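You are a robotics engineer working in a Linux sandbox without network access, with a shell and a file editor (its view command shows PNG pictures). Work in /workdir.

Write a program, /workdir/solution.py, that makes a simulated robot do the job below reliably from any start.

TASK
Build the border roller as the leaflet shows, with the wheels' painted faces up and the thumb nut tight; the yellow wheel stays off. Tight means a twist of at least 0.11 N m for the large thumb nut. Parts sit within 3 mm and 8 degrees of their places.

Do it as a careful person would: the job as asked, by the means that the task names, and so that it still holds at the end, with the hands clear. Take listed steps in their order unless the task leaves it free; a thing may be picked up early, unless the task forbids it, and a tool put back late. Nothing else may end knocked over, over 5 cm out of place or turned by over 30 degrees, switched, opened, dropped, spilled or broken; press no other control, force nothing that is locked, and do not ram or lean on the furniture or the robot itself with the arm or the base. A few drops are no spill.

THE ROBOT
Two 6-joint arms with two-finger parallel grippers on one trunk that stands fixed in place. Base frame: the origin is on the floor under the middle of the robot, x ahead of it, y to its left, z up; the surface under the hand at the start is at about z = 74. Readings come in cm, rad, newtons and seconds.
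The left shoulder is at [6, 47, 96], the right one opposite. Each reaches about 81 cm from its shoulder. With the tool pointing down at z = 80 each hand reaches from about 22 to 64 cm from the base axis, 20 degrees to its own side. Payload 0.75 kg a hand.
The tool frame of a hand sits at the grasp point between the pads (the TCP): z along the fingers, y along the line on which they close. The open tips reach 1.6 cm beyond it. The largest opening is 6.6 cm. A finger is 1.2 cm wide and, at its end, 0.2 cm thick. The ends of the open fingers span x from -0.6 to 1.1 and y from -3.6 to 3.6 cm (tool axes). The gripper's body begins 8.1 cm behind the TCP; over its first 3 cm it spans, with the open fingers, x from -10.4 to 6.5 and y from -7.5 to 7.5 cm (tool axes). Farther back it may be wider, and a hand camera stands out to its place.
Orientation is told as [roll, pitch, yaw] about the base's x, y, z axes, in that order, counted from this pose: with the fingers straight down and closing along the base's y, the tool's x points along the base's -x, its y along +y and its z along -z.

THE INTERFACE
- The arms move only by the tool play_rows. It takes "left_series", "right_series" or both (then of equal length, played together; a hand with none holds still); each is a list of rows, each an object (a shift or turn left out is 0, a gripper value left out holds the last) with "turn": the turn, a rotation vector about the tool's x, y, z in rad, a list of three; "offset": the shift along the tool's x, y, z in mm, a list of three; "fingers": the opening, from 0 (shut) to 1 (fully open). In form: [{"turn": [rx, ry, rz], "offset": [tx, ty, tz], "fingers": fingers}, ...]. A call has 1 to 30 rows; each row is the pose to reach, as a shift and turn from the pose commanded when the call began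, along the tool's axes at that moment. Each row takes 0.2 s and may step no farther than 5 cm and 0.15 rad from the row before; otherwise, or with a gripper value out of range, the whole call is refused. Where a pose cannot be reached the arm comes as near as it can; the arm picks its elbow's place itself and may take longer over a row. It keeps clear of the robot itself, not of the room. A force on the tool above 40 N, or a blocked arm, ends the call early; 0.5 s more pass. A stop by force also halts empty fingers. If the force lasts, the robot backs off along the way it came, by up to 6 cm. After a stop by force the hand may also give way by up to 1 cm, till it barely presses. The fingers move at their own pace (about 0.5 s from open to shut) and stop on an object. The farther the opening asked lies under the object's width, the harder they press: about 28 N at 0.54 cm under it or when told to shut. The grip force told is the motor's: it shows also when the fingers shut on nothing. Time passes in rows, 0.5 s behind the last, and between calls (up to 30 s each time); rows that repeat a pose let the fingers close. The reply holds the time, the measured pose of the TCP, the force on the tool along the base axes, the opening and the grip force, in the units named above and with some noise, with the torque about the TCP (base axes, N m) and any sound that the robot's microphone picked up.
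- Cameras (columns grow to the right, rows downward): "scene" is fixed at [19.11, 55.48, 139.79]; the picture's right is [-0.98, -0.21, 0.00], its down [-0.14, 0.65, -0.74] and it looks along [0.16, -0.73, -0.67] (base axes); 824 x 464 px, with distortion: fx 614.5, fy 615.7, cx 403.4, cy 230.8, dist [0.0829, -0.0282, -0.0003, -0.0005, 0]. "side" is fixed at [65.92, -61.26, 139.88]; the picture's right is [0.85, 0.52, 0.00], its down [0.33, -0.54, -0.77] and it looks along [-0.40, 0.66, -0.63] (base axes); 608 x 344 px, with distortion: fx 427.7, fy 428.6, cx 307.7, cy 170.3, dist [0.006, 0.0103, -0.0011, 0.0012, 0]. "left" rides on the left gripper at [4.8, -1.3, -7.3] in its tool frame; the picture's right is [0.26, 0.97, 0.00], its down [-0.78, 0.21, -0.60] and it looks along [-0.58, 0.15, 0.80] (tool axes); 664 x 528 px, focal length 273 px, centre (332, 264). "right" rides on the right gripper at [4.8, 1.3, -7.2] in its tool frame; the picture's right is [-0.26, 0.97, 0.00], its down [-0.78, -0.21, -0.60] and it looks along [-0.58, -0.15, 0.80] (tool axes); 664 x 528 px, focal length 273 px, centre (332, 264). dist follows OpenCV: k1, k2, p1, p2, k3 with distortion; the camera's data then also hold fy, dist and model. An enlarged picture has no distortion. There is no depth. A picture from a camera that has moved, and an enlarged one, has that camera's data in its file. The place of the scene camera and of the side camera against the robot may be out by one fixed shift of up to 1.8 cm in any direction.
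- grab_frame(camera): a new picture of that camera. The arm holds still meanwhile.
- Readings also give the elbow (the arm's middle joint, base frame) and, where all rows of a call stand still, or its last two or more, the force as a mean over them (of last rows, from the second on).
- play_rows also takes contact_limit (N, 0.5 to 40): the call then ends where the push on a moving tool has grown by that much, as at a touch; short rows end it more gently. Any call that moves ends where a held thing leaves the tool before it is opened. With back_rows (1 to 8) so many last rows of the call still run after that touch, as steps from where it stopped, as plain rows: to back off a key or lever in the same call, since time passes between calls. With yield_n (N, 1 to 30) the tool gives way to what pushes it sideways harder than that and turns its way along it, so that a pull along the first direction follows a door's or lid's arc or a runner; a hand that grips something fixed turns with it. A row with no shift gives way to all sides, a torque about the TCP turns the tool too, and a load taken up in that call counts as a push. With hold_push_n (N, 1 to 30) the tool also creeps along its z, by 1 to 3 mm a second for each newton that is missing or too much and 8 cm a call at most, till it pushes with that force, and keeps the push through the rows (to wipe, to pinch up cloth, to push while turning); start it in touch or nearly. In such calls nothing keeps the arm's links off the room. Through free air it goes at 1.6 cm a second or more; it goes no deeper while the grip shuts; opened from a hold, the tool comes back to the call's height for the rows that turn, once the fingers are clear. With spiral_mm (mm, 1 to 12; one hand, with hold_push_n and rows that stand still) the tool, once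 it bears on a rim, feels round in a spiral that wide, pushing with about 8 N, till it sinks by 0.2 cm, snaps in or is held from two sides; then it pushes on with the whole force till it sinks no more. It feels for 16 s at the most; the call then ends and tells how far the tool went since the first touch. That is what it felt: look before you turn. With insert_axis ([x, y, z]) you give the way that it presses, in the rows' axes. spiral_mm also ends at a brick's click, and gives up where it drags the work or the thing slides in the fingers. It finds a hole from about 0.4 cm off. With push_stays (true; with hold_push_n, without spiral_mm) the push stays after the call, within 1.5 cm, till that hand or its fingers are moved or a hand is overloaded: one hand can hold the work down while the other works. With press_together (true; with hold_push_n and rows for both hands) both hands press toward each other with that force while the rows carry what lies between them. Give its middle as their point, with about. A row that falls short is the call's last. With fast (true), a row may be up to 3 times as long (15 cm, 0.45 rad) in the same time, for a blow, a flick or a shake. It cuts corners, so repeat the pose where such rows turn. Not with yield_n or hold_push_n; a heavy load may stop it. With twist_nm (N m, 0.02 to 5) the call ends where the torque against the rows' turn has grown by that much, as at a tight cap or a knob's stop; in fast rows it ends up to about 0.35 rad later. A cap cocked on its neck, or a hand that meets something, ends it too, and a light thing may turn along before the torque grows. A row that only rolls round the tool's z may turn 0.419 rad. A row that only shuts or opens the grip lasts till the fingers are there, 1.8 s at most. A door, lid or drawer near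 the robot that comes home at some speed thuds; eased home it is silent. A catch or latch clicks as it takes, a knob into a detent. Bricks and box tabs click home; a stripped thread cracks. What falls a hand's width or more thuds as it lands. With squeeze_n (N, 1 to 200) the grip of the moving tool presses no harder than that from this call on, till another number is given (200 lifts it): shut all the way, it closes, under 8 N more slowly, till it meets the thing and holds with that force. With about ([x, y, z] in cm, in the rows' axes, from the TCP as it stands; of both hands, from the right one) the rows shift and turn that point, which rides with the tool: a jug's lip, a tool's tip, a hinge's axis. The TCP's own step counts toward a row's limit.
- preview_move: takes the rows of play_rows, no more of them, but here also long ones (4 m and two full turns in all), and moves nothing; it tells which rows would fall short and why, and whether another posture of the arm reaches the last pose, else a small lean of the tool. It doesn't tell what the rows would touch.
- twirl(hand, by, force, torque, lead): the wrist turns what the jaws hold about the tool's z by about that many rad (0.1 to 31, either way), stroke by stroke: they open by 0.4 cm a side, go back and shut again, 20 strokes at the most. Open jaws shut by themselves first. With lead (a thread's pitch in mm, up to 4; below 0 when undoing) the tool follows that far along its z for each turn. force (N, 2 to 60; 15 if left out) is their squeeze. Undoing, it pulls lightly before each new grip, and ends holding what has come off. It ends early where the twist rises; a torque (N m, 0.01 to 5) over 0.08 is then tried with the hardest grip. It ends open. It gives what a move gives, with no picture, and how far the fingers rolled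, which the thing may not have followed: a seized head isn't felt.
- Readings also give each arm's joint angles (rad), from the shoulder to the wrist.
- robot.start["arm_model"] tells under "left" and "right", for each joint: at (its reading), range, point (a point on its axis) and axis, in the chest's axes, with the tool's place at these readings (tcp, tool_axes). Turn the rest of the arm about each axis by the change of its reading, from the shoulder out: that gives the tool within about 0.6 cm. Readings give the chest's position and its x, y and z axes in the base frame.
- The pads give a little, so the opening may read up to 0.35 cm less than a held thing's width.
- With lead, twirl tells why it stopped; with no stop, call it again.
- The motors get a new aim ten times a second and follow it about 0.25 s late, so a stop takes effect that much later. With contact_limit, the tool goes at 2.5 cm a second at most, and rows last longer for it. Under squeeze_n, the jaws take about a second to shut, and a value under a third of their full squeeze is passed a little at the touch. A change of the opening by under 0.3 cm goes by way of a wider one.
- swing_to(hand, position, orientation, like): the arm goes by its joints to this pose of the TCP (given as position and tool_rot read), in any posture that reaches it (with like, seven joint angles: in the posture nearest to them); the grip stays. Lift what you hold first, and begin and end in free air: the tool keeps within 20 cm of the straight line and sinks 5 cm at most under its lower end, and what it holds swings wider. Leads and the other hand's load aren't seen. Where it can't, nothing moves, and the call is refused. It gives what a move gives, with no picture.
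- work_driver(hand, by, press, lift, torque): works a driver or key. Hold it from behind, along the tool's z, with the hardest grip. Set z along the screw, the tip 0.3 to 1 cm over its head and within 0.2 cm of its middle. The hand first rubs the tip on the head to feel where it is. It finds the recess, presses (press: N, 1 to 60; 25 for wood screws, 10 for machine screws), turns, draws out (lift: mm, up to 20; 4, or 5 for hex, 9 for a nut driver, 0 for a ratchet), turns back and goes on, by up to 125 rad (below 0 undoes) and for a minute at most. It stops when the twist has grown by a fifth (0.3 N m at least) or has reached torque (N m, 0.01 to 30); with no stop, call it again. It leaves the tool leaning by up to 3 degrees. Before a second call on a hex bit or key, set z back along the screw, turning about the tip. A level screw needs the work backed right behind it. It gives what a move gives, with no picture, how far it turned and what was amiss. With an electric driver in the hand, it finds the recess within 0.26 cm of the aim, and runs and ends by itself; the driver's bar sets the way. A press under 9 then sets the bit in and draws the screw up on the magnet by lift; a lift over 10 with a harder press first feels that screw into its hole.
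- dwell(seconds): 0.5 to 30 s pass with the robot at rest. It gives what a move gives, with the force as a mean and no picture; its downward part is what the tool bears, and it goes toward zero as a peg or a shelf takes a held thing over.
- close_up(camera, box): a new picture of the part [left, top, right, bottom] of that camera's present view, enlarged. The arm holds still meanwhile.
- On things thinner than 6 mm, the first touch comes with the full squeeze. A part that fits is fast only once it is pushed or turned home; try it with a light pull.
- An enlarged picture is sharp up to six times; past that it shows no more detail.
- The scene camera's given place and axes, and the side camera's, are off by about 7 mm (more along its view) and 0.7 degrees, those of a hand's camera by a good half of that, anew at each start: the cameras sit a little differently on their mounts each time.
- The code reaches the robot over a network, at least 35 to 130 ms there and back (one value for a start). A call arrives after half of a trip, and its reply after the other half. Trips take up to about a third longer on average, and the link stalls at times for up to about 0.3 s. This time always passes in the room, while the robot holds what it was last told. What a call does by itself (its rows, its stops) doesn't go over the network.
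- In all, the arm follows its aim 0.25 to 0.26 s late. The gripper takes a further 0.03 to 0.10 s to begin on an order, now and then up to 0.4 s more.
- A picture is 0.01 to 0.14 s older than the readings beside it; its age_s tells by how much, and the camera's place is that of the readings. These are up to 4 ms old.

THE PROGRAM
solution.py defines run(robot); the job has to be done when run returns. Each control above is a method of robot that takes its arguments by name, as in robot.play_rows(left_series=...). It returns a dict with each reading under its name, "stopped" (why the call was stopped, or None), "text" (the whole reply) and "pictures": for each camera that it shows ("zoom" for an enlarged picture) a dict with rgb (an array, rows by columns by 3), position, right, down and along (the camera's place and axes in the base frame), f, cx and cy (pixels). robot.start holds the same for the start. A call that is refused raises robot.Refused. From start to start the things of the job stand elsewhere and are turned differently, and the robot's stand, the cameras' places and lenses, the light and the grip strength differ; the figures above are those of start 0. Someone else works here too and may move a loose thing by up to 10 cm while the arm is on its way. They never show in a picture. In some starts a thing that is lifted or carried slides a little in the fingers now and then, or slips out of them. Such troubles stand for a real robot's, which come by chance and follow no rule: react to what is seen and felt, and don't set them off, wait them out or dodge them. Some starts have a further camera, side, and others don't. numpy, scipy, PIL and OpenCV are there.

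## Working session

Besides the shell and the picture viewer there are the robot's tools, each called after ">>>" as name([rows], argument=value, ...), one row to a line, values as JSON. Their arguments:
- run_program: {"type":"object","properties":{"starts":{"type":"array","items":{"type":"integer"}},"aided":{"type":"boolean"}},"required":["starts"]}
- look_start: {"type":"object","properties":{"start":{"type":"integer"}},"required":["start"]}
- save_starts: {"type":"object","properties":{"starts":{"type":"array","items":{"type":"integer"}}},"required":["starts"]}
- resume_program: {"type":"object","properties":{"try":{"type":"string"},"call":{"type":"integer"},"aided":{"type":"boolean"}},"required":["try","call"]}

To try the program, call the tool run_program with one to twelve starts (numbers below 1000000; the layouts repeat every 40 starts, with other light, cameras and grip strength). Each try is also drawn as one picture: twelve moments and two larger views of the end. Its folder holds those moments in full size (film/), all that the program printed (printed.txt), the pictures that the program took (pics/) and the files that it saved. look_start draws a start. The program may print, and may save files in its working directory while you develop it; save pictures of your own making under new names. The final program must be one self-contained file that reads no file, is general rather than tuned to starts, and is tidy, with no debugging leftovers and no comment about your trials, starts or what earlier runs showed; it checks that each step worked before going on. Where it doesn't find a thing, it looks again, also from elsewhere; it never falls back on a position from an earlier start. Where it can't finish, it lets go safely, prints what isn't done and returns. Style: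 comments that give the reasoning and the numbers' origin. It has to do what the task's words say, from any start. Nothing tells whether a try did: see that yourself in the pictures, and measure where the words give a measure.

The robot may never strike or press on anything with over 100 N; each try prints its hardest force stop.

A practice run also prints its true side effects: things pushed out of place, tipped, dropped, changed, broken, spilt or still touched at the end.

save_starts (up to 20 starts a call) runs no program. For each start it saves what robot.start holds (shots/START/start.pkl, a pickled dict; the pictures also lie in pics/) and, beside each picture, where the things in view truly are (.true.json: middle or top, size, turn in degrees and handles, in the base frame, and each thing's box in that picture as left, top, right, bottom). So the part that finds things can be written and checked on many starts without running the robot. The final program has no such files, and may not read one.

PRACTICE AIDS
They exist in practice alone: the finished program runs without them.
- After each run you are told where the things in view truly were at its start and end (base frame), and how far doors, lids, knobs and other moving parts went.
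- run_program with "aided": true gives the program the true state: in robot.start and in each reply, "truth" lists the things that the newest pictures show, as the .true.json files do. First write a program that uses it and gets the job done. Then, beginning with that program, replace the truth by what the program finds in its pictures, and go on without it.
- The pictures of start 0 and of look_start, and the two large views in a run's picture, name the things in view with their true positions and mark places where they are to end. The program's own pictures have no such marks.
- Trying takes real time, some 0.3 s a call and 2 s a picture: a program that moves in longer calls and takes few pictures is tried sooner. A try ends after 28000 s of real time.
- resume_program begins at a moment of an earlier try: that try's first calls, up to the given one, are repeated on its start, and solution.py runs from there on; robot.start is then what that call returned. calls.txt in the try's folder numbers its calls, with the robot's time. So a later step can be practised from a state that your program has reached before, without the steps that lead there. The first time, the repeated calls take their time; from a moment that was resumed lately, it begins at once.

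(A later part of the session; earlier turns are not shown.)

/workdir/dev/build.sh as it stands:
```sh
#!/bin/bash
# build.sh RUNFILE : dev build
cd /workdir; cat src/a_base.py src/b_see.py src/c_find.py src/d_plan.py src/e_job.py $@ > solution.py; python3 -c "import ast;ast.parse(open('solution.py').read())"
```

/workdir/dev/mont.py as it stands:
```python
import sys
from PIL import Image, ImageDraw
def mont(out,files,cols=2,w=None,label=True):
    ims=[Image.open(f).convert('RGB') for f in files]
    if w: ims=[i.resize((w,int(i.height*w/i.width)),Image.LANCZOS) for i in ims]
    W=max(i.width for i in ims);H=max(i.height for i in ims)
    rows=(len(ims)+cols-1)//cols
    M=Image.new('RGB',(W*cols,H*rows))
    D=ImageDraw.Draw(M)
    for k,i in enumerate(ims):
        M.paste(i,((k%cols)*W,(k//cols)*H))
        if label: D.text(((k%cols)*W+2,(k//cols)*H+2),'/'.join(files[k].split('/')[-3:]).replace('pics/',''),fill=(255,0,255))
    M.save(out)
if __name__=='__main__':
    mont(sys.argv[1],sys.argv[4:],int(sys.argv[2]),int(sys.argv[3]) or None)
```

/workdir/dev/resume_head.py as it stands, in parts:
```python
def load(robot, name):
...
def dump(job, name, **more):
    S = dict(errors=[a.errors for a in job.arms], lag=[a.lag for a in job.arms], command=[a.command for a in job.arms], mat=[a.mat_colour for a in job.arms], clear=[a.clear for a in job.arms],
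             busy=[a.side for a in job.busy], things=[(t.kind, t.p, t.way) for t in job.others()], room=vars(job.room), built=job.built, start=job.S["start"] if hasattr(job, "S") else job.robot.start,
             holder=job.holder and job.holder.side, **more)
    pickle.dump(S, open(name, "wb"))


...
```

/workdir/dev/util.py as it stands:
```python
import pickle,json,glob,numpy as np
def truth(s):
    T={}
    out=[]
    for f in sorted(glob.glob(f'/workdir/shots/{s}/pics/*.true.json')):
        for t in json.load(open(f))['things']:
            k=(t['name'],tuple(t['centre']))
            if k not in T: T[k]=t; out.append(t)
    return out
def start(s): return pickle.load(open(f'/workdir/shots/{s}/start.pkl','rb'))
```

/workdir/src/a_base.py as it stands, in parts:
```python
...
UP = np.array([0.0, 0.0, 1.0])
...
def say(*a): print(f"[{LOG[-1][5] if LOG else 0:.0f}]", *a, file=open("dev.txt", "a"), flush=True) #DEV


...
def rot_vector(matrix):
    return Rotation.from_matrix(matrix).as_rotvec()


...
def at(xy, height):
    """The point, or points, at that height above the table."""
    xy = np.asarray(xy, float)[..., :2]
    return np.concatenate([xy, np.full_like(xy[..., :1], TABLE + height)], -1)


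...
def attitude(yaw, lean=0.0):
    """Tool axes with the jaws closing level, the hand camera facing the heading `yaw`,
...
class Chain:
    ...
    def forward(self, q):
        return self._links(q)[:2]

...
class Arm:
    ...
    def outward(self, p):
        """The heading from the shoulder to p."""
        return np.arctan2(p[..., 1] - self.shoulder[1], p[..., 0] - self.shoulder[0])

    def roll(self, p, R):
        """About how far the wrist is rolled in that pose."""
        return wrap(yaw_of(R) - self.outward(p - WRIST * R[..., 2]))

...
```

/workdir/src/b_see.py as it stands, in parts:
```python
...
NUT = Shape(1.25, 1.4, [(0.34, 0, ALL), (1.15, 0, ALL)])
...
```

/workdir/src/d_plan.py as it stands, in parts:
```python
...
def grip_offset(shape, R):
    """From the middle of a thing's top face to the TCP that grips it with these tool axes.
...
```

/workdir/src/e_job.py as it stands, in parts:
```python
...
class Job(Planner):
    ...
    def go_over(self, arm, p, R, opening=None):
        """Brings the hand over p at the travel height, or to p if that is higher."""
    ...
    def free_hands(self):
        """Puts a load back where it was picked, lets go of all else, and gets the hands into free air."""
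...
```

```bash
cd /workdir; cat runs/017_start27/dev.txt | cut -c1-200 | grep -v "^\[[0-9]*\]    " | head -150
```

```text
[59] survey [('blue', [36.4, -9.4]), ('green', [27.8, -17.4]), ('red', [24.5, 13.0]), ('yellow', [45.7, -12.3]), ('spacer', [48.1, 2.0]), ('spacer', [26.8, -10.5]), ('spacer', [40.9, 3.4]), ('nut', [1
[59]   errors [-0.2  -0.18 -0.01  1.47 -0.76  0.16] [-7.79  1.43  2.93] [0.18 0.1  0.07]
[59]   errors [ 0.39  0.07 -0.33 -1.61  0.9   3.31] [-2.32  1.27  5.97] [-0.83  0.21  0.22]
[59] SHIFT to [22.  2.] -45.0 cost 33
[59] PICK handle [34.6  3.8] left -45.0 0.0
[76]   work [-1.49 -0.59] 0.55
[77]   work [-0.15  0.34] 0.54
[82]   closed 0.65 [0.69 0.33 0.45]
[90]   set down [ 0.04 -0.7   1.5 ]
[93] THREAD cost 1 165.0
[93] PICK spacer [ 26.82 -10.47] right -0.0 -0.0
[101]   find spacer [0.22 0.14] 0.69 spacer
[103]   find spacer [-0.53  0.25] 0.73 spacer
[108]   closed 1.77 [0.98 3.51 0.49]
[110]   in hand [-0.91  4.44  2.27] [1.22 1.52 0.05] 0.79 at [0.01 0.08 1.22] w 1.77
[117]   work [-0.51 -0.55] 0.66
[117]   tip [-0.26  0.04] 0.72
[119]   in hand [ 0.14  0.02 -0.24] [-0.46 -0.86 -0.03] 0.6 at [0.02 0.08 1.2 ] w 1.77
[122]   aimed [ 0.84 -0.78 -0.89]
[124]   in hand [ 0.13  0.04 -0.29] [-0.22  0.93  0.03] 0.67 at [0.04 0.09 1.17] w 1.77
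[136]   on? spacer [-2.31 -3.35  0.82] 0.75 spacer
[136] THREAD cost 1 165.0
[136] PICK blue [36.37 -9.38] right 45.0 0.0
[143]   find blue [-0.45  0.15] 0.85 blue
[146]   find blue [-0.17 -0.38] 0.85 blue
[150]   closed 5.09 [0.26 1.28 0.03]
[153]   in hand [-1.11  1.51  1.85] [0.17 0.61 0.  ] 0.87 at [-0.    0.08  0.49] w 5.09
[158]   work [-2.31 -2.92] 0.65
[158]   tip [-0.11  0.28] 0.72
[160]   in hand [ 0.01 -0.   -0.04] [ 0.05 -0.07 -0.  ] 0.86 at [0.   0.08 0.48] w 5.09
[163]   aimed [ 0.18  0.16 -0.26]
[166]   in hand [-0.    0.   -0.01] [-0.08  0.01  0.  ] 0.86 at [0.   0.08 0.48] w 5.09
[176]   on? blue [ 0.42 -0.78 -4.35] 0.81 blue
[176] THREAD cost 3 -120.0
[176] PICK spacer [40.88  3.42] left -45.0 10.0
[188]   find spacer [1.23 0.78] 0.72 spacer
[190]   find spacer [-0.32  7.3 ] 0.02 spacer
[190] SETBACK the spacer part is not where it was
[254] survey [('green', [27.7, -17.4]), ('red', [24.4, 13.1]), ('yellow', [45.7, -12.2]), ('spacer', [47.3, 5.4]), ('spacer', [48.1, 2.1]), ('nut', [18.8, -10.1]), ('handle', [22.0, 1.8])] 45.0 0.8914
[254]   errors [-0.06 -0.09 -0.1   1.23 -0.63  0.36] [-6.97  0.65  2.51] [0.02 0.14 0.11]
[254]   errors [ 0.43  0.08 -0.34 -1.6   0.91  3.32] [-2.16  1.2   5.86] [-0.85  0.24  0.24]
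[254] THREAD cost 3 -105.0
[254] PICK spacer [47.29  5.42] left -45.0 10.0
[278]   find spacer [ 0.76 -0.25] 0.64 spacer
[280]   find spacer [-0.61  0.09] 0.69 spacer
[284]   closed 1.78 [0.16 1.23 0.43]
[287]   in hand [-0.25  0.86  0.95] [-0.02 -0.5   0.  ] 0.8 at [-0.12 -0.02  1.2 ] w 1.78
[292]   work [-1.89 -1.68] 0.8
[292]   tip [-0.96  0.33] 0.7
[293]   in hand [-0.27  0.02  0.69] [ 0.89 -1.32 -0.13] 0.83 at [-0.15 -0.02  1.27] w 1.78
[297]   aimed [ 1.42 -0.15  0.77]
[299]   in hand [ 0.16  0.1  -0.22] [ 1.02  0.13 -0.16] 0.7 at [-0.14 -0.01  1.25] w 1.78
[310]   on? spacer [ 0.63  0.55 -4.53] 0.75 spacer
[310] THREAD cost 0 15.0
[310] PICK green [ 27.71 -17.38] right 90.0 0.0
[317]   find green [-0.33 -0.38] 0.83 green
[319]   find green [-0.2  -0.15] 0.84 green
[324]   closed 5.09 [ 0.77  0.64 -0.29]
[326] STOPPED stopped in row 7 (right hand): the held thing left the tool; the commanded pose is now the measured one [ 27.53 -17.67  88.59] 0.0 [-2.6, -1.7, -0.4]
[326] SETBACK the right arm was stopped: stopped in row 7 (right hand): the held thing left the tool; the commanded pose is now the measured one
[393] survey [('green', [27.2, -17.8]), ('red', [24.5, 13.0]), ('yellow', [45.7, -12.2]), ('spacer', [48.1, 2.0]), ('nut', [18.9, -10.1]), ('handle', [22.0, 1.8])] 45.0 0.8982817 0.39 [52.1, -30.4, 22
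[393]   errors [-0.06 -0.08 -0.12  1.21 -0.66  0.36] [-7.01  1.02  2.26] [0.07 0.09 0.06]
[393]   errors [ 0.39  0.13 -0.37 -1.62  0.9   3.28] [-2.12  0.98  5.45] [-0.82  0.27  0.27]
[393] THREAD cost 1 30.0
[393] PICK green [ 27.17 -17.83] right -0.0 -0.0
[420]   find green [-0.26 -0.62] 0.84 green
[422]   find green [0.05 1.06] 0.84 green
[427]   closed 5.04 [-1.68 -0.73 -2.83]
[429]   in hand [-0.16 -0.03  1.55] [0.53 0.32 0.01] 0.86 at [-0.18  0.07  0.17] w 5.04
[433]   work [-1.28 -1.57] 0.76
[433]   tip [-1.57  1.3 ] 0.48
[435]   in hand [ 0.03  0.   -0.03] [-0.12 -0.09 -0.  ] 0.86 at [-0.18  0.07  0.17] w 5.05
[438]   aimed [0.93 1.6  1.46]
[441]   in hand [ 1.53 -0.01  0.07] [ 0.44 -0.1   0.01] 0.86 at [-0.03  0.07  0.18] w 5.02
[451]   on? green [0.27 1.7  0.17] 0.68 green
[451] THREAD cost 8 -105.0
[451] PICK spacer [48.11  2.01] left -45.0 20.0
[458]   find spacer [0.43 0.43] 0.75 spacer
[460]   find spacer [-0.15  0.06] 0.77 spacer
[465]   closed 1.75 [-0.88  0.29 -0.45]
[467]   in hand [-1.55  0.15  2.44] [ 1.14 -0.16 -0.4 ] 0.82 at [-0.28  0.06  1.37] w 1.75
[472]   work [0.42 0.99] 0.72
[472]   tip [ 0.02 -0.12] 0.7
[474]   in hand [ 0.32 -0.17 -0.47] [-0.1  -0.87  0.05] 0.85 at [-0.25  0.04  1.32] w 1.75
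[478]   aimed [ 0.39 -0.85  1.1 ]
[480]   in hand [-0.05 -0.    0.27] [ 0.68  1.59 -0.24] 0.68 at [-0.25  0.04  1.35] w 1.75
[491]   on? spacer [-0.32 -0.35 -1.11] 0.82 spacer
[491] THREAD cost 5 -30.0
[491] PICK red [24.47 13.01] left -15.0 -10.0
[494]   find red [-0.42  0.54] 0.84 red
[496]   find red [ 0.2  -0.22] 0.85 red
[501]   closed 5.11 [ 1.16  1.14 -0.13]
[504]   in hand [-0.65  1.56  0.83] [ 0.5  -0.18  0.09] 0.82 at [0.12 0.02 0.49] w 5.11
[507]   work [ 0.14 -0.  ] 0.65
[507]   tip [-0.74 -0.  ] 0.75
[508]   in hand [ 0.01  0.03 -0.05] [-0.33  0.49 -0.06] 0.86 at [0.12 0.02 0.48] w 5.11
[512]   aimed [-0.21  0.65 -0.53]
[514]   in hand [-0.13  0.11  0.41] [-0.18 -0.09 -0.03] 0.86 at [0.11 0.03 0.52] w 5.0
[524]   on? red [ 0.63 -0.93 -1.97] 0.73 red
[524] THREAD cost 9 30.0
[524] PICK nut [ 18.89 -10.06] right -180.0 10.0
[532]   find nut [ 0.26 -1.19] 0.71 nut
[534]   find nut [0.6  0.06] 0.65 nut
[539]   closed 0.02 [-1.76  2.32 56.85]
[539] SETBACK the fingers did not close on the part
[601] survey [('yellow', [45.7, -12.2]), ('nut', [18.9, -10.1]), ('handle', [22.0, 1.8])] 45.0 0.8352071 0.39 [52.1, -30.4, 22.0, 18.6]
[601]   errors [-0.05 -0.07 -0.12  1.21 -0.65  0.37] [-7.04  1.03  2.28] [0.07 0.09 0.06]
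[601]   errors [ 0.39  0.16 -0.4  -1.6   0.9   3.26] [-2.12  0.91  5.61] [-0.83  0.28  0.27]
[601] THREAD cost 9 30.0
[601] PICK nut [ 18.93 -10.06] right -180.0 10.0
[621]   find nut [-0.15 -0.81] 0.71 nut
[623]   find nut [ 1.08 -0.2 ] 0.66 nut
[627]   closed 0.03 [-3.06 -2.84 50.1 ]
[627] SETBACK the fingers did not close on the part
[688] survey [('yellow', [45.7, -12.2]), ('nut', [18.9, -10.1]), ('handle', [21.8, 1.8])] 45.0 0.883627 0.38 [52.1, -30.4, 22.0, 18.6]
[688]   errors [-0.05 -0.05 -0.15  1.22 -0.64  0.36] [-7.05  1.13  2.36] [0.07 0.08 0.06]
[688]   errors [ 0.39  0.18 -0.41 -1.61  0.9   3.26] [-2.03  0.87  5.6 ] [-0.84  0.29  0.28]
[688] THREAD cost 9 30.0
[688] PICK nut [ 18.9  -10.08] right -180.0 10.0
[712]   find nut [-0.14 -0.92] 0.74 nut
[714]   find nut [1.11 0.32] 0.66 nut
[718]   closed 0.01 [-1.    0.34 47.65]
[718] SETBACK the fingers did not close on the part
[790] survey [('yellow', [45.7, -12.2]), ('nut', [18.9, -10.1]), ('handle', [22.0, 2.0])] 45.0 0.8735648 0.38 [52.1, -30.4, 22.0, 18.6]
[790]   errors [-0.05 -0.04 -0.15  1.23 -0.64  0.36] [-7.02  1.08  2.33] [0.06 0.08 0.06]
[790]   errors [ 0.4   0.19 -0.41 -1.6   0.9   3.25] [-2.04  0.86  5.55] [-0.84  0.28  0.28]
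[790] THREAD cost 9 30.0
[790] PICK nut [ 18.88 -10.07] right -180.0 10.0
[821]   find nut [ 0.16 -0.51] 0.71 nut
[823]   find nut [ 1.15 -0.39] 0.7 nut
[827]   closed 0.0 [-1.14 -2.54 45.08]
[827] SETBACK the fingers did not close on the part
[889] survey [('yellow', [45.7, -12.2]), ('nut', [18.9, -10.1]), ('handle', [22.0, 2.0])] 45.0 0.8314951 0.37 [52.1, -30.4, 22.0, 18.6]
[889]   errors [-0.04 -0.04 -0.15  1.23 -0.64  0.35] [-7.02  1.16  2.4 ] [0.06 0.08 0.06]
[889]   errors [ 0.39  0.22 -0.43 -1.6   0.91  3.24] [-2.02  0.84  5.54] [-0.84  0.29  0.28]
[889] THREAD cost 9 30.0
[889] PICK nut [ 18.91 -10.07] right -180.0 10.0
[919]   find nut [-0.1  -0.74] 0.7 nut
[921]   find nut [ 1.48 -0.31] 0.66 nut
[926]   closed 0.0 [ 1.01  3.   28.19]
[926] SETBACK the fingers did not close on the part
[987] survey [('yellow', [45.7, -12.2]), ('nut', [18.9, -10.1]), ('handle', [21.8, 1.8])] 45.0 0.8671777 0.37 [52.1, -30.4, 22.0, 18.6]
[987]   errors [-0.04 -0.03 -0.17  1.24 -0.63  0.35] [-7.06  1.18  2.44] [0.07 0.08 0.05]
[987]   errors [ 0.4   0.21 -0.42 -1.6   0.91  3.24] [-1.97  0.82  5.57] [-0.85  0.29  0.28]
[987] THREAD cost 9 30.0
[987] PICK nut [ 18.92 -10.08] right -180.0 10.0
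[1015]   find nut [-0.2  -0.71] 0.71 nut
[1016]   find nut [ 0.74 -0.28] 0.65 nut
[1021]   closed 0.03 [-2.95 -7.27 41.61]
[1021] SETBACK the fingers did not close on the part
```

```bash
cd /workdir; ls runs/017_start27/film; grep -n "" runs/017_start27/calls.txt | awk -F: '{print}' | sed -n 255,300p | cut -c1-250
```

```text
00_0s.png
01_44s.png
02_79s.png
03_116s.png
04_167s.png
05_211s.png
06_308s.png
07_387s.png
08_551s.png
09_821s.png
10_919s.png
11_1030s.png
255:255 436.2 s play_rows
256:256 437.2 s play_rows
257:257 438.2 s play_rows
258:258 439.6 s play_rows
259:259 440.9 s play_rows
260:260 441.0 s close_up
261:261 442.6 s play_rows
262:262 443.8 s play_rows
263:263 445.0 s play_rows
264:264 446.9 s play_rows
265:265 448.7 s play_rows
266:266 450.0 s play_rows
267:267 451.0 s play_rows
268:268 451.1 s close_up
269:269 454.8 s play_rows
270:270 458.2 s play_rows
271:271 458.4 s close_up
272:272 460.2 s play_rows
273:273 460.4 s close_up
274:274 461.6 s play_rows
275:275 462.6 s play_rows
276:276 463.6 s play_rows
277:277 465.1 s play_rows
278:278 467.1 s play_rows
279:279 467.2 s close_up
280:280 468.5 s play_rows
281:281 471.2 s play_rows
282:282 472.2 s play_rows
283:283 472.4 s close_up
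284:284 474.2 s play_rows
285:285 474.3 s close_up
286:286 475.6 s play_rows
287:287 476.6 s play_rows
288:288 477.7 s play_rows
289:289 479.1 s play_rows
290:290 480.1 s play_rows
291:291 480.2 s close_up
292:292 481.7 s play_rows
293:293 482.9 s play_rows
294:294 484.0 s play_rows
295:295 486.2 s play_rows
296:296 487.9 s play_rows
297:297 489.8 s play_rows
298:298 490.8 s play_rows
299:299 490.9 s close_up
300:300 494.5 s play_rows
```

View /workdir/runs/017_start27/film.png

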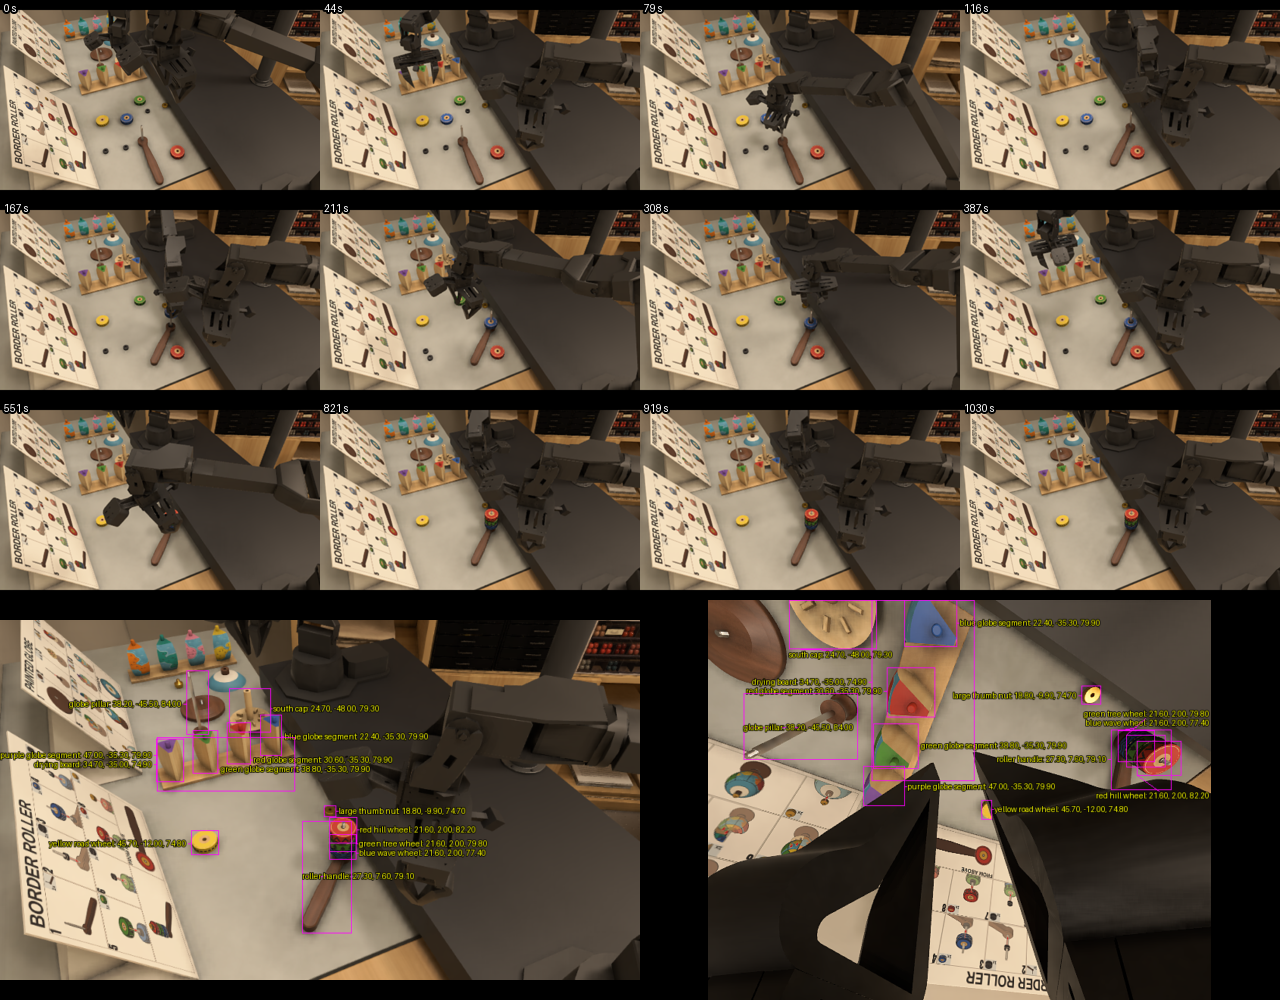

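```bash
cd /workdir; python3 dev/mont.py dev/m.png 2 800 runs/017_start27/film/09_821s.png runs/017_start27/film/10_919s.png runs/017_start35/pics/049_zoom.png runs/017_start35/pics/000_scene.png; ls runs/017_start35/pics | grep zoom.png; python3 - <<'E'
import pickle,numpy as np
np.set_printoptions(precision=3,suppress=True,linewidth=200)
LOG,V,F=pickle.load(open('runs/017_start27/log.pkl','rb'))
for l in LOG:
    if 526<l[5]<541: print(l[0],l[2],l[3]-l[2],l[4],l[5],l[6],l[7])
E
```

```text
049_zoom.png
096_zoom.png
143_zoom.png
185_zoom.png
227_zoom.png
270_zoom.png
310_zoom.png
350_zoom.png
left [ 0.688 -0.309  1.865 -0.028  1.57   0.003] [-0.01  -0.04   0.019  0.001 -0.009 -0.008] 14 527.3 [8.3, -6.7, 4.2] 6.58
right [ 1.139  0.27   1.804  0.203  1.136 -2.133] [ 0.008 -0.001 -0.011  0.001 -0.005  0.004] 21 532.1 [-4.6, -10.6, 1.0] 4.08
right [ 1.144  0.415  1.862  0.223  0.932 -2.169] [ 0.004  0.047  0.021  0.013 -0.072 -0.018] 5 533.9 [1.4, 1.2, 5.1] 4.08
right [ 1.145  0.415  1.863  0.223  0.931 -2.169] [-0.004  0.099  0.035  0.028 -0.126 -0.046] 3 534.9 [0.0, 0.1, 4.6] 4.08
right [ 1.145  0.415  1.862  0.228  0.951 -2.168] [-0.008  0.129  0.042  0.038 -0.177 -0.062] 4 536.2 [1.1, 1.2, 1.2] 4.08
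right [ 1.145  0.423  1.861  0.229  0.928 -2.173] [-0.011  0.14   0.043  0.043 -0.172 -0.064] 4 537.6 [1.0, 2.7, 4.1] 4.08
right [ 1.145  0.423  1.863  0.229  0.927 -2.173] [-0.011  0.14   0.042  0.042 -0.17  -0.064] 3 539.1 [-0.6, -1.4, 2.9] 0.02
right [ 1.145  0.423  1.863  0.23   0.923 -2.172] [-0.011  0.14   0.041  0.042 -0.167 -0.065] 3 540.5 [1.4, 2.5, 4.2] 1.79
```

View /workdir/dev/m.png

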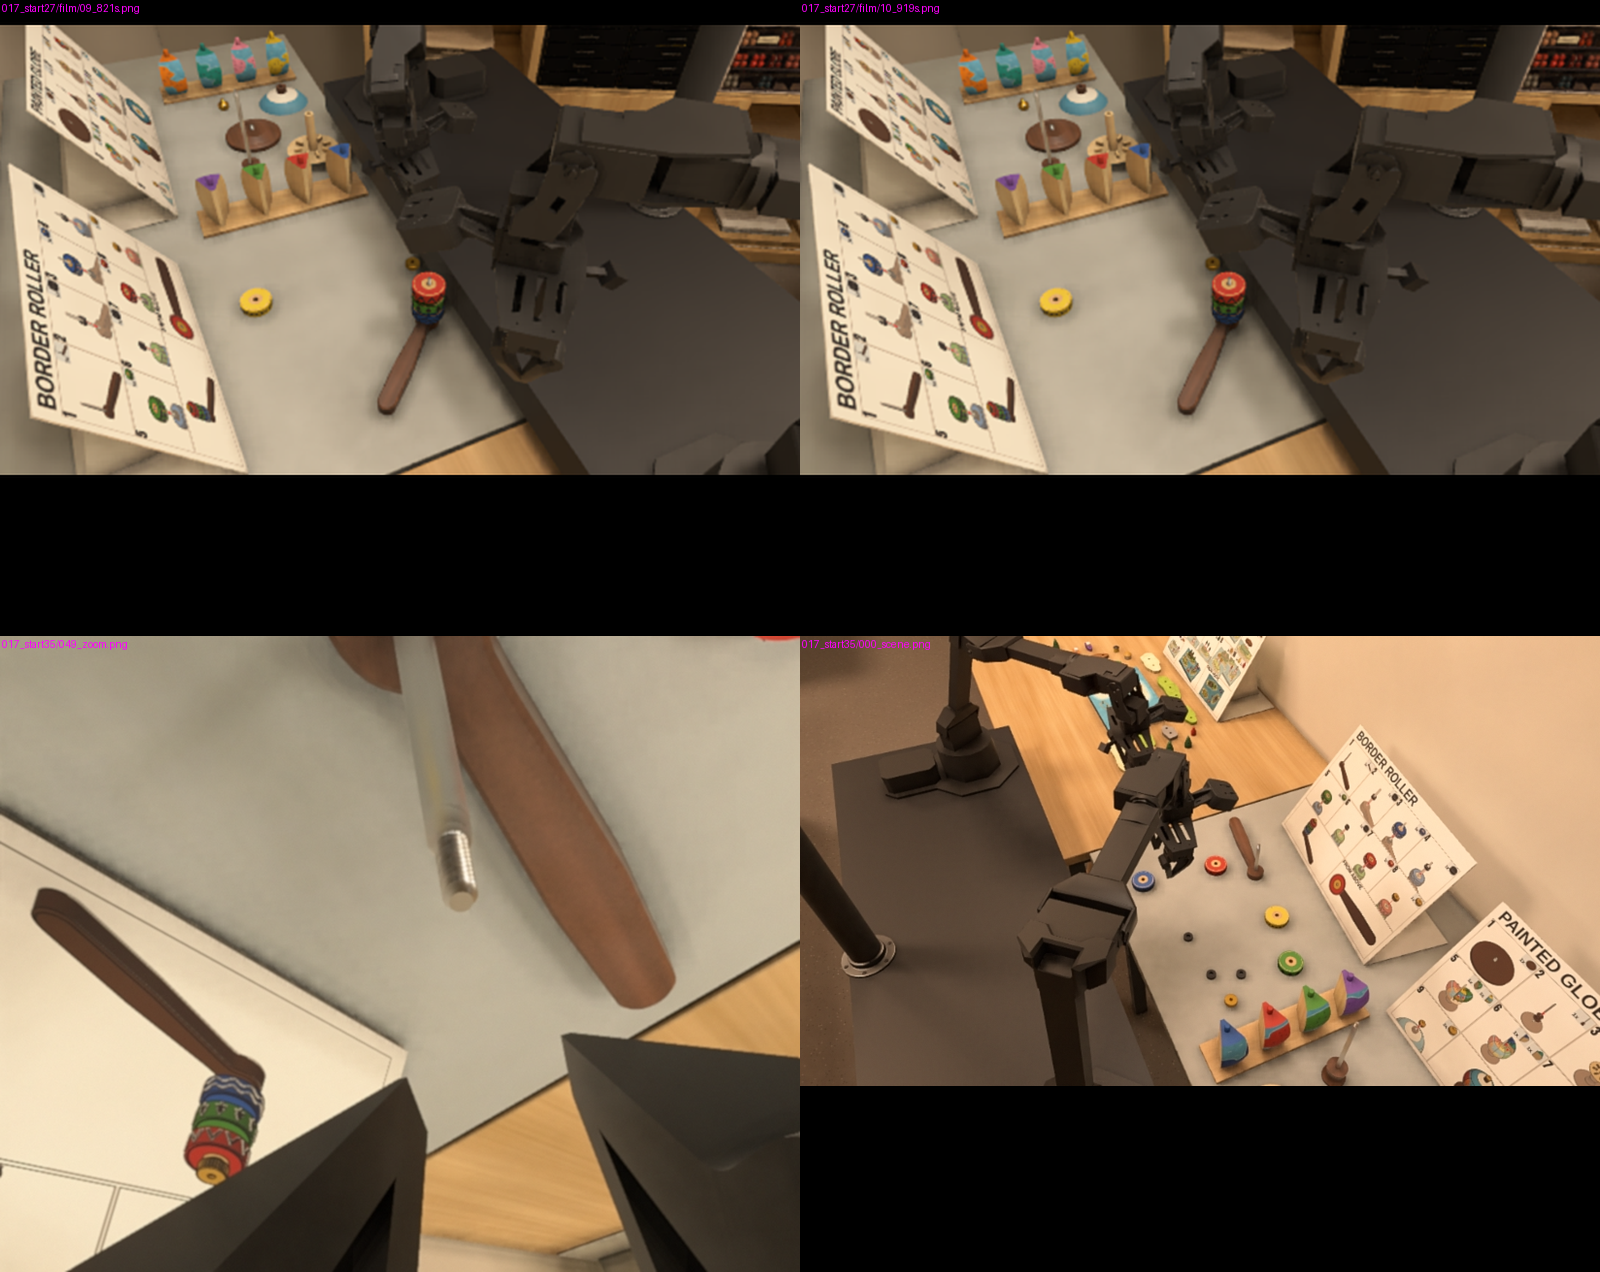

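```bash
cd /workdir; cat > dev/probe2.py <<'E'

def run(robot):
    job = Job(robot)
    job.free_hands()
    out = []
    for arm in job.arms[::-1]:
        y = arm.sign * 10
        R0 = attitude(arm.outward(at((30, y), 0)))
        job.go_over(arm, at((30, y), 16), R0, 4.1)
        base_p, base_R = arm.chain.forward(arm.command)
        first = True
        for yaw in range(-180, 180, 45) if arm.side == "right" else (0, -90, -135):
            for lean in (0, 20, -20):
                R = attitude(np.radians(yaw), np.radians(lean))
                if abs(arm.roll(at((20, y), 0), R)) > 2.9: continue
                for x in (18.5, 21, 24):
                    p = at((x, y), 1.4) + grip_offset(NUT, R)
                    rows = []
                    hs = [14, 10, 8, 7, 6, 5, 4, 3, 2, 1, 0]
                    for h in hs:
                        rows.append({"offset": (10 * base_R.T @ (p + h * UP - base_p)).tolist(), "turn": rot_vector(base_R.T @ R).tolist()})
                    try:
                        r = robot.preview_move(**{arm.side + "_series": rows})
                        txt = r["text"]
                        if first: say({k: v for k, v in r.items() if k != "pictures"}); first = False
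                    except robot.Refused as e:
                        txt = "REFUSED " + str(e)
                    say(arm.side, yaw, lean, x, txt.replace("\n", " | "))
                    out.append((arm.side, yaw, lean, x, txt))
    pickle.dump(out, open("probe.pkl", "wb"))
E
dev/build.sh dev/probe2.py
```

```text
(no output)
```

>>> run_program(starts=[27])

```text
start 27: the program ran to its end; ended at 28 s after 107 calls; force stops 0; side effects: none; picture: runs/018_start27/film.png
truly, at the start (base frame, cm): roller handle middle [34.4, 12.0, 79.1], turned 89.0 degrees; black spacer middle [48.0, 2.3, 74.4], turned -62.0 degrees; blue wave wheel middle [36.3, -9.2, 74.8], turned 105.0 degrees; black spacer middle [40.8, 3.8, 74.4], turned -116.0 degrees; green tree wheel middle [27.7, -17.2, 74.8], turned 149.0 degrees; black spacer middle [26.8, -10.3, 74.4], turned 71.0 degrees; red hill wheel middle [24.3, 13.3, 74.8], turned -45.0 degrees; large thumb nut middle [18.8, -9.9, 74.7], turned -130.0 degrees; yellow road wheel middle [45.7, -12.0, 74.8], turned -129.0 degrees; red globe segment middle [30.6, -35.3, 79.9], turned -90.0 degrees; green globe segment middle [38.8, -35.3, 79.9], turned -90.0 degrees; blue globe segment middle [22.4, -35.3, 79.9], turned -90.0 degrees; purple globe segment middle [47.0, -35.3, 79.9], turned -90.0 degrees; leaflet middle [64.2, -4.6, 87.3], turned -86.0 degrees; drying board middle [34.7, -35.0, 74.9], turned -90.0 degrees; globe pillar middle [38.2, -45.5, 84.0], turned -180.0 degrees
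truly, at the end (base frame, cm): roller handle middle [34.4, 12.0, 79.1], turned 89.0 degrees; black spacer middle [48.0, 2.3, 74.4], turned -62.0 degrees; blue wave wheel middle [36.3, -9.2, 74.8], turned 105.0 degrees; black spacer middle [40.8, 3.8, 74.4], turned -116.0 degrees; green tree wheel middle [27.7, -17.2, 74.8], turned 149.0 degrees; black spacer middle [26.8, -10.3, 74.4], turned 71.0 degrees; red hill wheel middle [24.3, 13.3, 74.8], turned -45.0 degrees; large thumb nut middle [18.8, -9.9, 74.7], turned -130.0 degrees; red globe segment middle [30.6, -35.3, 79.9], turned -90.0 degrees; blue globe segment middle [22.4, -35.3, 79.9], turned -90.0 degrees; green globe segment middle [38.8, -35.3, 79.9], turned -90.0 degrees; yellow road wheel middle [45.7, -12.0, 74.8], turned -129.0 degrees; drying board middle [34.7, -35.0, 74.9], turned -90.0 degrees; purple globe segment middle [47.0, -35.3, 79.9], turned -90.0 degrees; globe pillar middle [38.2, -45.5, 84.0], turned -180.0 degrees; south cap middle [24.7, -48.0, 79.3], turned -90.0 degrees
```

```bash
cd /workdir; head -c 2500 runs/018_start27/dev.txt; python3 - <<'E'
import pickle,re
out=pickle.load(open('runs/018_start27/probe.pkl','rb'))
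from collections import Counter
print(Counter(re.sub(r'[-0-9.]+','#',t[-1]) for t in out).most_common(8))
E
```

```text
[9] {'stopped': None, 'text': "right hand would fall short: row 4, 5, 6, 7, 8, 9, 10, 11 (row 4: the arm would meet the robot's body; short by 1.2 cm and 0.0 rad; no clear posture reaches the last pose from here; it does with the tool turned by [0.0, 0.524, 0.0] rad about the base axes)", 'right hand would fall short': "row 4, 5, 6, 7, 8, 9, 10, 11 (row 4: the arm would meet the robot's body; short by 1.2 cm and 0.0 rad; no clear posture reaches the last pose from here; it does with the tool turned by [0.0, 0.524, 0.0] rad about the base axes)"}
[9] right -180 0 18.5 right hand would fall short: row 4, 5, 6, 7, 8, 9, 10, 11 (row 4: the arm would meet the robot's body; short by 1.2 cm and 0.0 rad; no clear posture reaches the last pose from here; it does with the tool turned by [0.0, 0.524, 0.0] rad about the base axes)
[9] right -180 0 21 every row is in reach
[9] right -180 0 24 every row is in reach
[9] right -180 20 18.5 every row is in reach
[9] right -180 20 21 every row is in reach
[9] right -180 20 24 every row is in reach
[9] right -180 -20 18.5 right hand would fall short: row 4, 5, 6, 7, 8, 9, 10, 11 (row 4: the arm would meet the robot's body; short by 1.2 cm and 0.0 rad; no clear posture reaches the last pose from here)
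[9] right -180 -20 21 right hand would fall short: row 7, 8, 9, 10, 11 (row 7: the arm would meet the robot's body; short by 1.1 cm and 0.0 rad; no clear posture reaches the last pose from here; it does with the tool turned by [-0.349, 0.367, -0.122] rad about the base axes)
[9] right -180 -20 24 right hand would fall short: row 10, 11 (row 10: the arm would meet the robot's body; short by 1.2 cm and 0.0 rad; no clear posture reaches the last pose from here; it does with the tool turned by [0.0, 0.262, 0.0] rad about the base axes)
[9] right -135 0 18.5 right hand would fall short: row 3, 4, 5, 6, 7, 8, 9, 10, 11 (row 3: the arm would meet the robot's body; short by 1.3 cm and 0.0 rad; no clear posture reaches the last pose from here)
[9] right -135 0 21 right hand would fall short: row 6, 7, 8, 9, 10, 11 (row 6: the arm would meet the robot's body; short by 1.2 cm and 0.0 rad; no clear posture reaches the last pose from here; it does with the tool turned by [0.367, 0.367, 0.0] rad about the base axes)
[9] right -135 0 24 right hand would fall short: row 11 (row 11: the arm would meet the robot's body; short by 0.4 cm and 0.0 rad; no clear posture reaches the last pose from here; it does with the tool turned by [0.192, 0.192, 0.[("right hand would fall short: row #, #, #, #, #, #, #, #, # (row #: the arm would meet the robot's body; short by # cm and # rad; no clear posture reaches the last pose from here)", 20), ('every row is in reach', 17), ("right hand would fall short: row #, #, #, #, #, #, # (row #: the arm would meet the robot's body; short by # cm and # rad; no clear posture reaches the last pose from here; it does with the tool turned by [#, #, #] rad about the base axes)", 9), ("right hand would fall short: row # (row #: the arm would meet the robot's body; short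 by # cm and # rad; no clear posture reaches the last pose from here; it does with the tool turned by [#, #, #] rad about the base axes)", 8), ("left hand would fall short: row #, #, #, #, #, #, #, #, # (row #: the arm would meet the robot's body; short by # cm and # rad; no clear posture reaches the last pose from here)", 8), ("right hand would fall short: row #, #, #, #, # (row #: the arm would meet the robot's body; short by # cm and # rad; no clear posture reaches the last pose from here; it does with the tool turned by [#, #, #] rad about the base axes)", 5), ("right hand would fall short: row #, #, #, # (row #: the arm would meet the robot's body; short by # cm and # rad; no clear posture reaches the last pose from here; it does with the tool turned by [#, #, #] rad about the base axes)", 5), ("left hand would fall short: row #, #, #, #, #, #, # (row #: the arm would meet the robot's body; short by # cm and # rad; no clear posture reaches the last pose from here; it does with the tool turned by [#, #, #] rad about the base axes)", 4)]
```

```bash
cd /workdir; cat > dev/pp.py <<'E'
import pickle,re,sys
out=pickle.load(open(sys.argv[1],'rb'))
hs = [14, 10, 8, 7, 6, 5, 4, 3, 2, 1, 0]
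res={}
for side,yaw,lean,x,t in out:
    m=re.search(r'\(row (\d+): (.*?); short by ([0-9.]+)',t)
    if m: v=f"{hs[int(m[1])-1]+float(m[3]):5.1f}"+("" if 'body' in m[2] else "?")
    else: v="  ok "
    res.setdefault((side,yaw,lean),[]).append(v)
for k,v in res.items(): print(k,*v)
E
python3 dev/pp.py runs/018_start27/probe.pkl; cat dev/t14.py; cat dev/off.py
```

```text
('right', -180, 0)   8.2   ok    ok 
('right', -180, 20)   ok    ok    ok 
('right', -180, -20)   8.2   5.1   2.2
('right', -135, 0)   9.3   6.2   0.4
('right', -135, 20)   9.4   3.9   ok 
('right', -135, -20)   9.2   7.3   3.8
('right', -90, 0)   9.4   6.7   0.5
('right', -90, 20)   9.6   7.0   1.4
('right', -90, -20)   9.3   7.0   1.4
('right', -45, 0)   9.3   6.8   ok 
('right', -45, 20)   9.4   7.7   4.2
('right', -45, -20)   9.2   3.8   ok 
('right', 0, 0)   9.5   0.6   ok 
('right', 0, 20)   9.5   4.8   2.9
('right', 0, -20)   9.1   ok    ok 
('right', 45, 0)   9.6   6.7   0.4
('right', 45, 20)   9.7   7.6   4.4
('right', 45, -20)   9.4   4.4   ok 
('right', 90, 0)   9.6   6.7   0.5
('right', 90, 20)   9.7   7.3   1.4
('right', 90, -20)   9.5   7.2   1.4
('right', 135, 0)   9.5   6.4   0.5
('right', 135, 20)   9.6   4.3   ok 
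('right', 135, -20)   9.4   7.2   4.0
('left', 0, 0)   9.5   0.6   ok 
('left', 0, 20)   9.5   5.0   3.0
('left', 0, -20)   9.1   ok    ok 
('left', -90, 0)   9.6   6.7   0.5
('left', -90, 20)   9.6   7.3   1.4
('left', -90, -20)   9.5   7.2   1.4
('left', -135, 0)   9.5   6.4   0.5
('left', -135, 20)   9.6   4.3   ok 
('left', -135, -20)   9.4   7.2   4.0
from off import *
import time
load_src(globals(),['a_base','b_see','c_find','d_plan'])
def desc(R): return f"{np.degrees(np.arctan2(-R[0, 1], R[1, 1])):.0f}/{np.degrees(np.arcsin(-R[2, 0])):.0f}"
def world(s):
    st=start(s);P=Planner([Arm(Fake(st),h) for h in('left','right')]);T=parts(s)
    for k,ts in T.items():
        for t in ts:
            if k=='handle':
                w=np.radians(t['yaw']);P.handle=Thing(k,np.array(t['centre'])-7.95*heading(w),w)
            else: P.parts.append(Thing(k,t['centre']))
    r=Room.__new__(Room);pl=np.vstack([Room.outline(t) for t in P.others()])
    r.leaflet=pl[:,0].max()+4;b=[t for t in truth(s) if t['name']=='drying board']
    r.board=min(pl[:,1].min()-3,b[0]['centre'][1]+4.75 if b else -99);r.left=pl[:,1].max()+5;r.near=max(17.5,pl[:,0].min()-4)
    P.room=r;return P
def sim(P,s):
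    o=[f'{s} n={len(P.parts)} h={P.handle.p[:2].round()} {np.degrees(P.handle.way):.0f}'];t0=time.time()
    for k in range(3):
        c=P.handle_carry()
        if c is None: o.append(f'stay({P.stay:.0f})');break
        P.handle.way+=rot_vector(c.put_R@c.pick_R.T)[2];P.handle.p=c.spot
        o.append(f'MOVE({P.stay:.0f}>{c.cost:.0f}) {c.arm.side[0]}{desc(c.pick_R)} to {c.spot[:2].round()} {np.degrees(wrap(P.handle.way)):.0f}')
    n=0
    while P.built<7 and n<14:
        n+=1
        if not any(p.kind==ORDER[P.built] for p in P.parts): o.append('missing');P.built+=1;continue
        c=P.next_carry();o.append(f'{c.thing.kind[:2]}{">" if c.spot is not None else ":"}{c.arm.side[0]}{desc(c.pick_R).split("/")[1]}({c.cost:.0f})')
        if c.spot is None: P.parts.remove(c.thing);P.built+=1
        else: c.thing.p=c.spot
    print(*o,f'{time.time()-t0:.0f}s',flush=True)
if __name__=='__main__':
    for s in map(int,sys.argv[1:]): sim(world(s),s)
"""offline harness: load the sources and a recorded survey"""
import sys,pickle,glob,numpy as np
sys.path.insert(0,'/workdir/dev')
from PIL import Image
from util import truth,start
np.set_printoptions(precision=2,suppress=True,linewidth=200)
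def load_src(g,names):
    for n in names: exec(compile(open(f'/workdir/src/{n}.py').read(),n,'exec'),g)
class Fake:
    def __init__(s,st): s.start=st
def survey(g,s,run='009'):
    st,out=pickle.load(open(f'/workdir/runs/{run}_start{s}/survey.pkl','rb'))
    arms={h:g['Arm'](Fake(st),h) for h in('left','right')}
    views=[]
    for h,q,p in out:
        arms[h].q=q;views.append(g['View'](p,arms[h]))
    for a in arms.values(): g['learn_camera'](a,[v for v in views if v.arm is a])
    for v in views: v.update()
    return arms,views
STARTS=[3,4,9,13,18,22,27,31,33,35,36,37]
def parts(s):
    T=truth(s%40);P={}
    for t in T:
        n=t['name'];k={'black spacer':'spacer','blue wave wheel':'blue','green tree wheel':'green','red hill wheel':'red','yellow road wheel':'yellow','large thumb nut':'nut','roller handle':'handle'}.get(n)
        if k: P.setdefault(k,[]).append(t)
    return P
def save(ims,cols,path='/workdir/dev/m.png'):
    ims=[np.clip(i,0,255).astype('u1') for i in ims]
    ims=[np.dstack([i]*3) if i.ndim==2 else i for i in ims]
    h=max(i.shape[0] for i in ims);w=max(i.shape[1] for i in ims)
    ims=[np.pad(i,((0,h-i.shape[0]),(0,w-i.shape[1]),(0,0))) for i in ims]
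    while len(ims)%cols: ims.append(ims[0]*0)
    Image.fromarray(np.vstack([np.hstack(ims[i:i+cols]) for i in range(0,len(ims),cols)])).save(path)
```

```bash
cd /workdir; for s in 4 9 0 31; do echo == $s; grep -B6 -A3 "SETBACK" runs/017_start$s/dev.txt | grep -v errors | cut -c1-330; grep TWIST runs/017_start$s/dev.txt; done
```

```text
== 4
[58] SHIFT to [30.  2.] 75.0 cost 31
[58] PICK handle [ 48.4 -10.2] right 15.0 10.0
[74]   work [2.24 1.97] 0.58
[75]   work [-0.43  0.03] 0.58
[80]   closed 0.68 [1.06 0.07 1.05]
[84] STOPPED stopped in row 11 (right hand): the held thing left the tool; the commanded pose is now the measured one [37.38 -3.09 84.15] 0.01 [-1.0, -2.9, -0.2]
[84] SETBACK the right arm was stopped: stopped in row 11 (right hand): the held thing left the tool; the commanded pose is now the measured one
[145] survey [('blue', [46.5, 11.3]), ('green', [36.0, -27.5]), ('red', [39.6, -0.8]), ('yellow', [56.0, -17.1]), ('spacer', [36.0, 4.5]), ('spacer', [49.5, -21.3]), ('spacer', [33.4, 14.9]), ('nut', [34.9, -19.3]), ('handle', [43.2, -6.2])] -144.0 0.8237514 0.33 [60.0, -35.0, 17.4, 25.6]
--
[409] THREAD cost 1 -15.0
[409] PICK nut [ 34.85 -19.28] right 30.0 0.0
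[412]   find nut [-0.03  0.27] 0.73 nut
[414]   find nut [-0.26  0.03] 0.65 nut
[419]   closed 2.22 [-1.77 -0.74 -1.22]
[421] STOPPED stopped in row 7 (right hand): the held thing left the tool; the commanded pose is now the measured one [ 34.85 -19.37  88.87] 0.0 [1.4, 1.8, 4.9]
[421] SETBACK the right arm was stopped: stopped in row 7 (right hand): the held thing left the tool; the commanded pose is now the measured one
[487] survey [('yellow', [56.0, -17.1]), ('nut', [34.6, -19.7]), ('handle', [30.4, 1.8])] -81.0 0.8962105 0.34 [60.0, -35.0, 17.4, 25.6]
[678]   TWIST 0.32
== 9
[429]   nut [ 0.86 -5.55  5.39] 0.87
[434]    roll t=439.2 q7 -2.601->2.590 of 2.600 M [-0.22, 0.1, 0.03] F [5.5, 9.6, 0.4] w 2.44 10.1  []
[440]    roll t=443.9 q7 2.592->-2.596 of -2.600 M [-0.16, 0.17, -0.02] F [7.3, 13.4, 1.4] w 4.14 0.1  []
[440]   nut [ 0.72 -4.67  4.84] 0.86
[445]    moved [ 1.74 -0.61  1.16]
[446]    moved [ 0.85 -0.41  0.76]
[448] SETBACK the fingers did not close on the nut
[518] survey [('yellow', [60.7, 2.4]), ('handle', [33.8, -0.6])] 60.0 0.89395505 0.35 [66.1, -16.4, 36.4, 30.0]
[608]   TWIST 0.26
== 0
[194]     down [-0.78  0.27 -0.48]
[196]     down [-1.89  0.6  -0.72]
[202]   on? spacer [-1.48  0.21  2.27] 0.8 spacer
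[202] THREAD cost 0 30.0
[202] PICK green [ 31.05 -19.24] right 45.0 0.0
[205]   find green [1.06 1.52] 0.05 None
[205] SETBACK the green part is not where it was
[262] survey [('green', [35.7, -21.8]), ('red', [36.3, 10.7]), ('yellow', [46.6, -11.6]), ('spacer', [40.9, -27.5]), ('nut', [21.2, 6.9]), ('handle', [30.4, -2.6])] -63.0 0.93221694 0.37 [51.3, -30.5, 22.4, 19.2]
--
[373]     down [-0.32  1.42  1.99]
[378]   on? red [-0.18  0.95 -0.19] 0.85 red
[378] THREAD cost 8 15.0
[378] PICK nut [21.19  6.88] left -165.0 10.0
[386]   find nut [-0.91 -1.05] 0.79 nut
[388]   find nut [-8.85  1.  ] 0.08 None
[388] SETBACK the nut part is not where it was
[457] survey [('yellow', [46.6, -11.6]), ('nut', [28.7, 6.1]), ('handle', [30.4, -2.6])] -63.0 0.91506326 0.36 [51.3, -30.5, 22.4, 19.2]
[628]   TWIST 0.25
== 31
[482]   TWIST 0.18
[522]   TWIST 0.23
```

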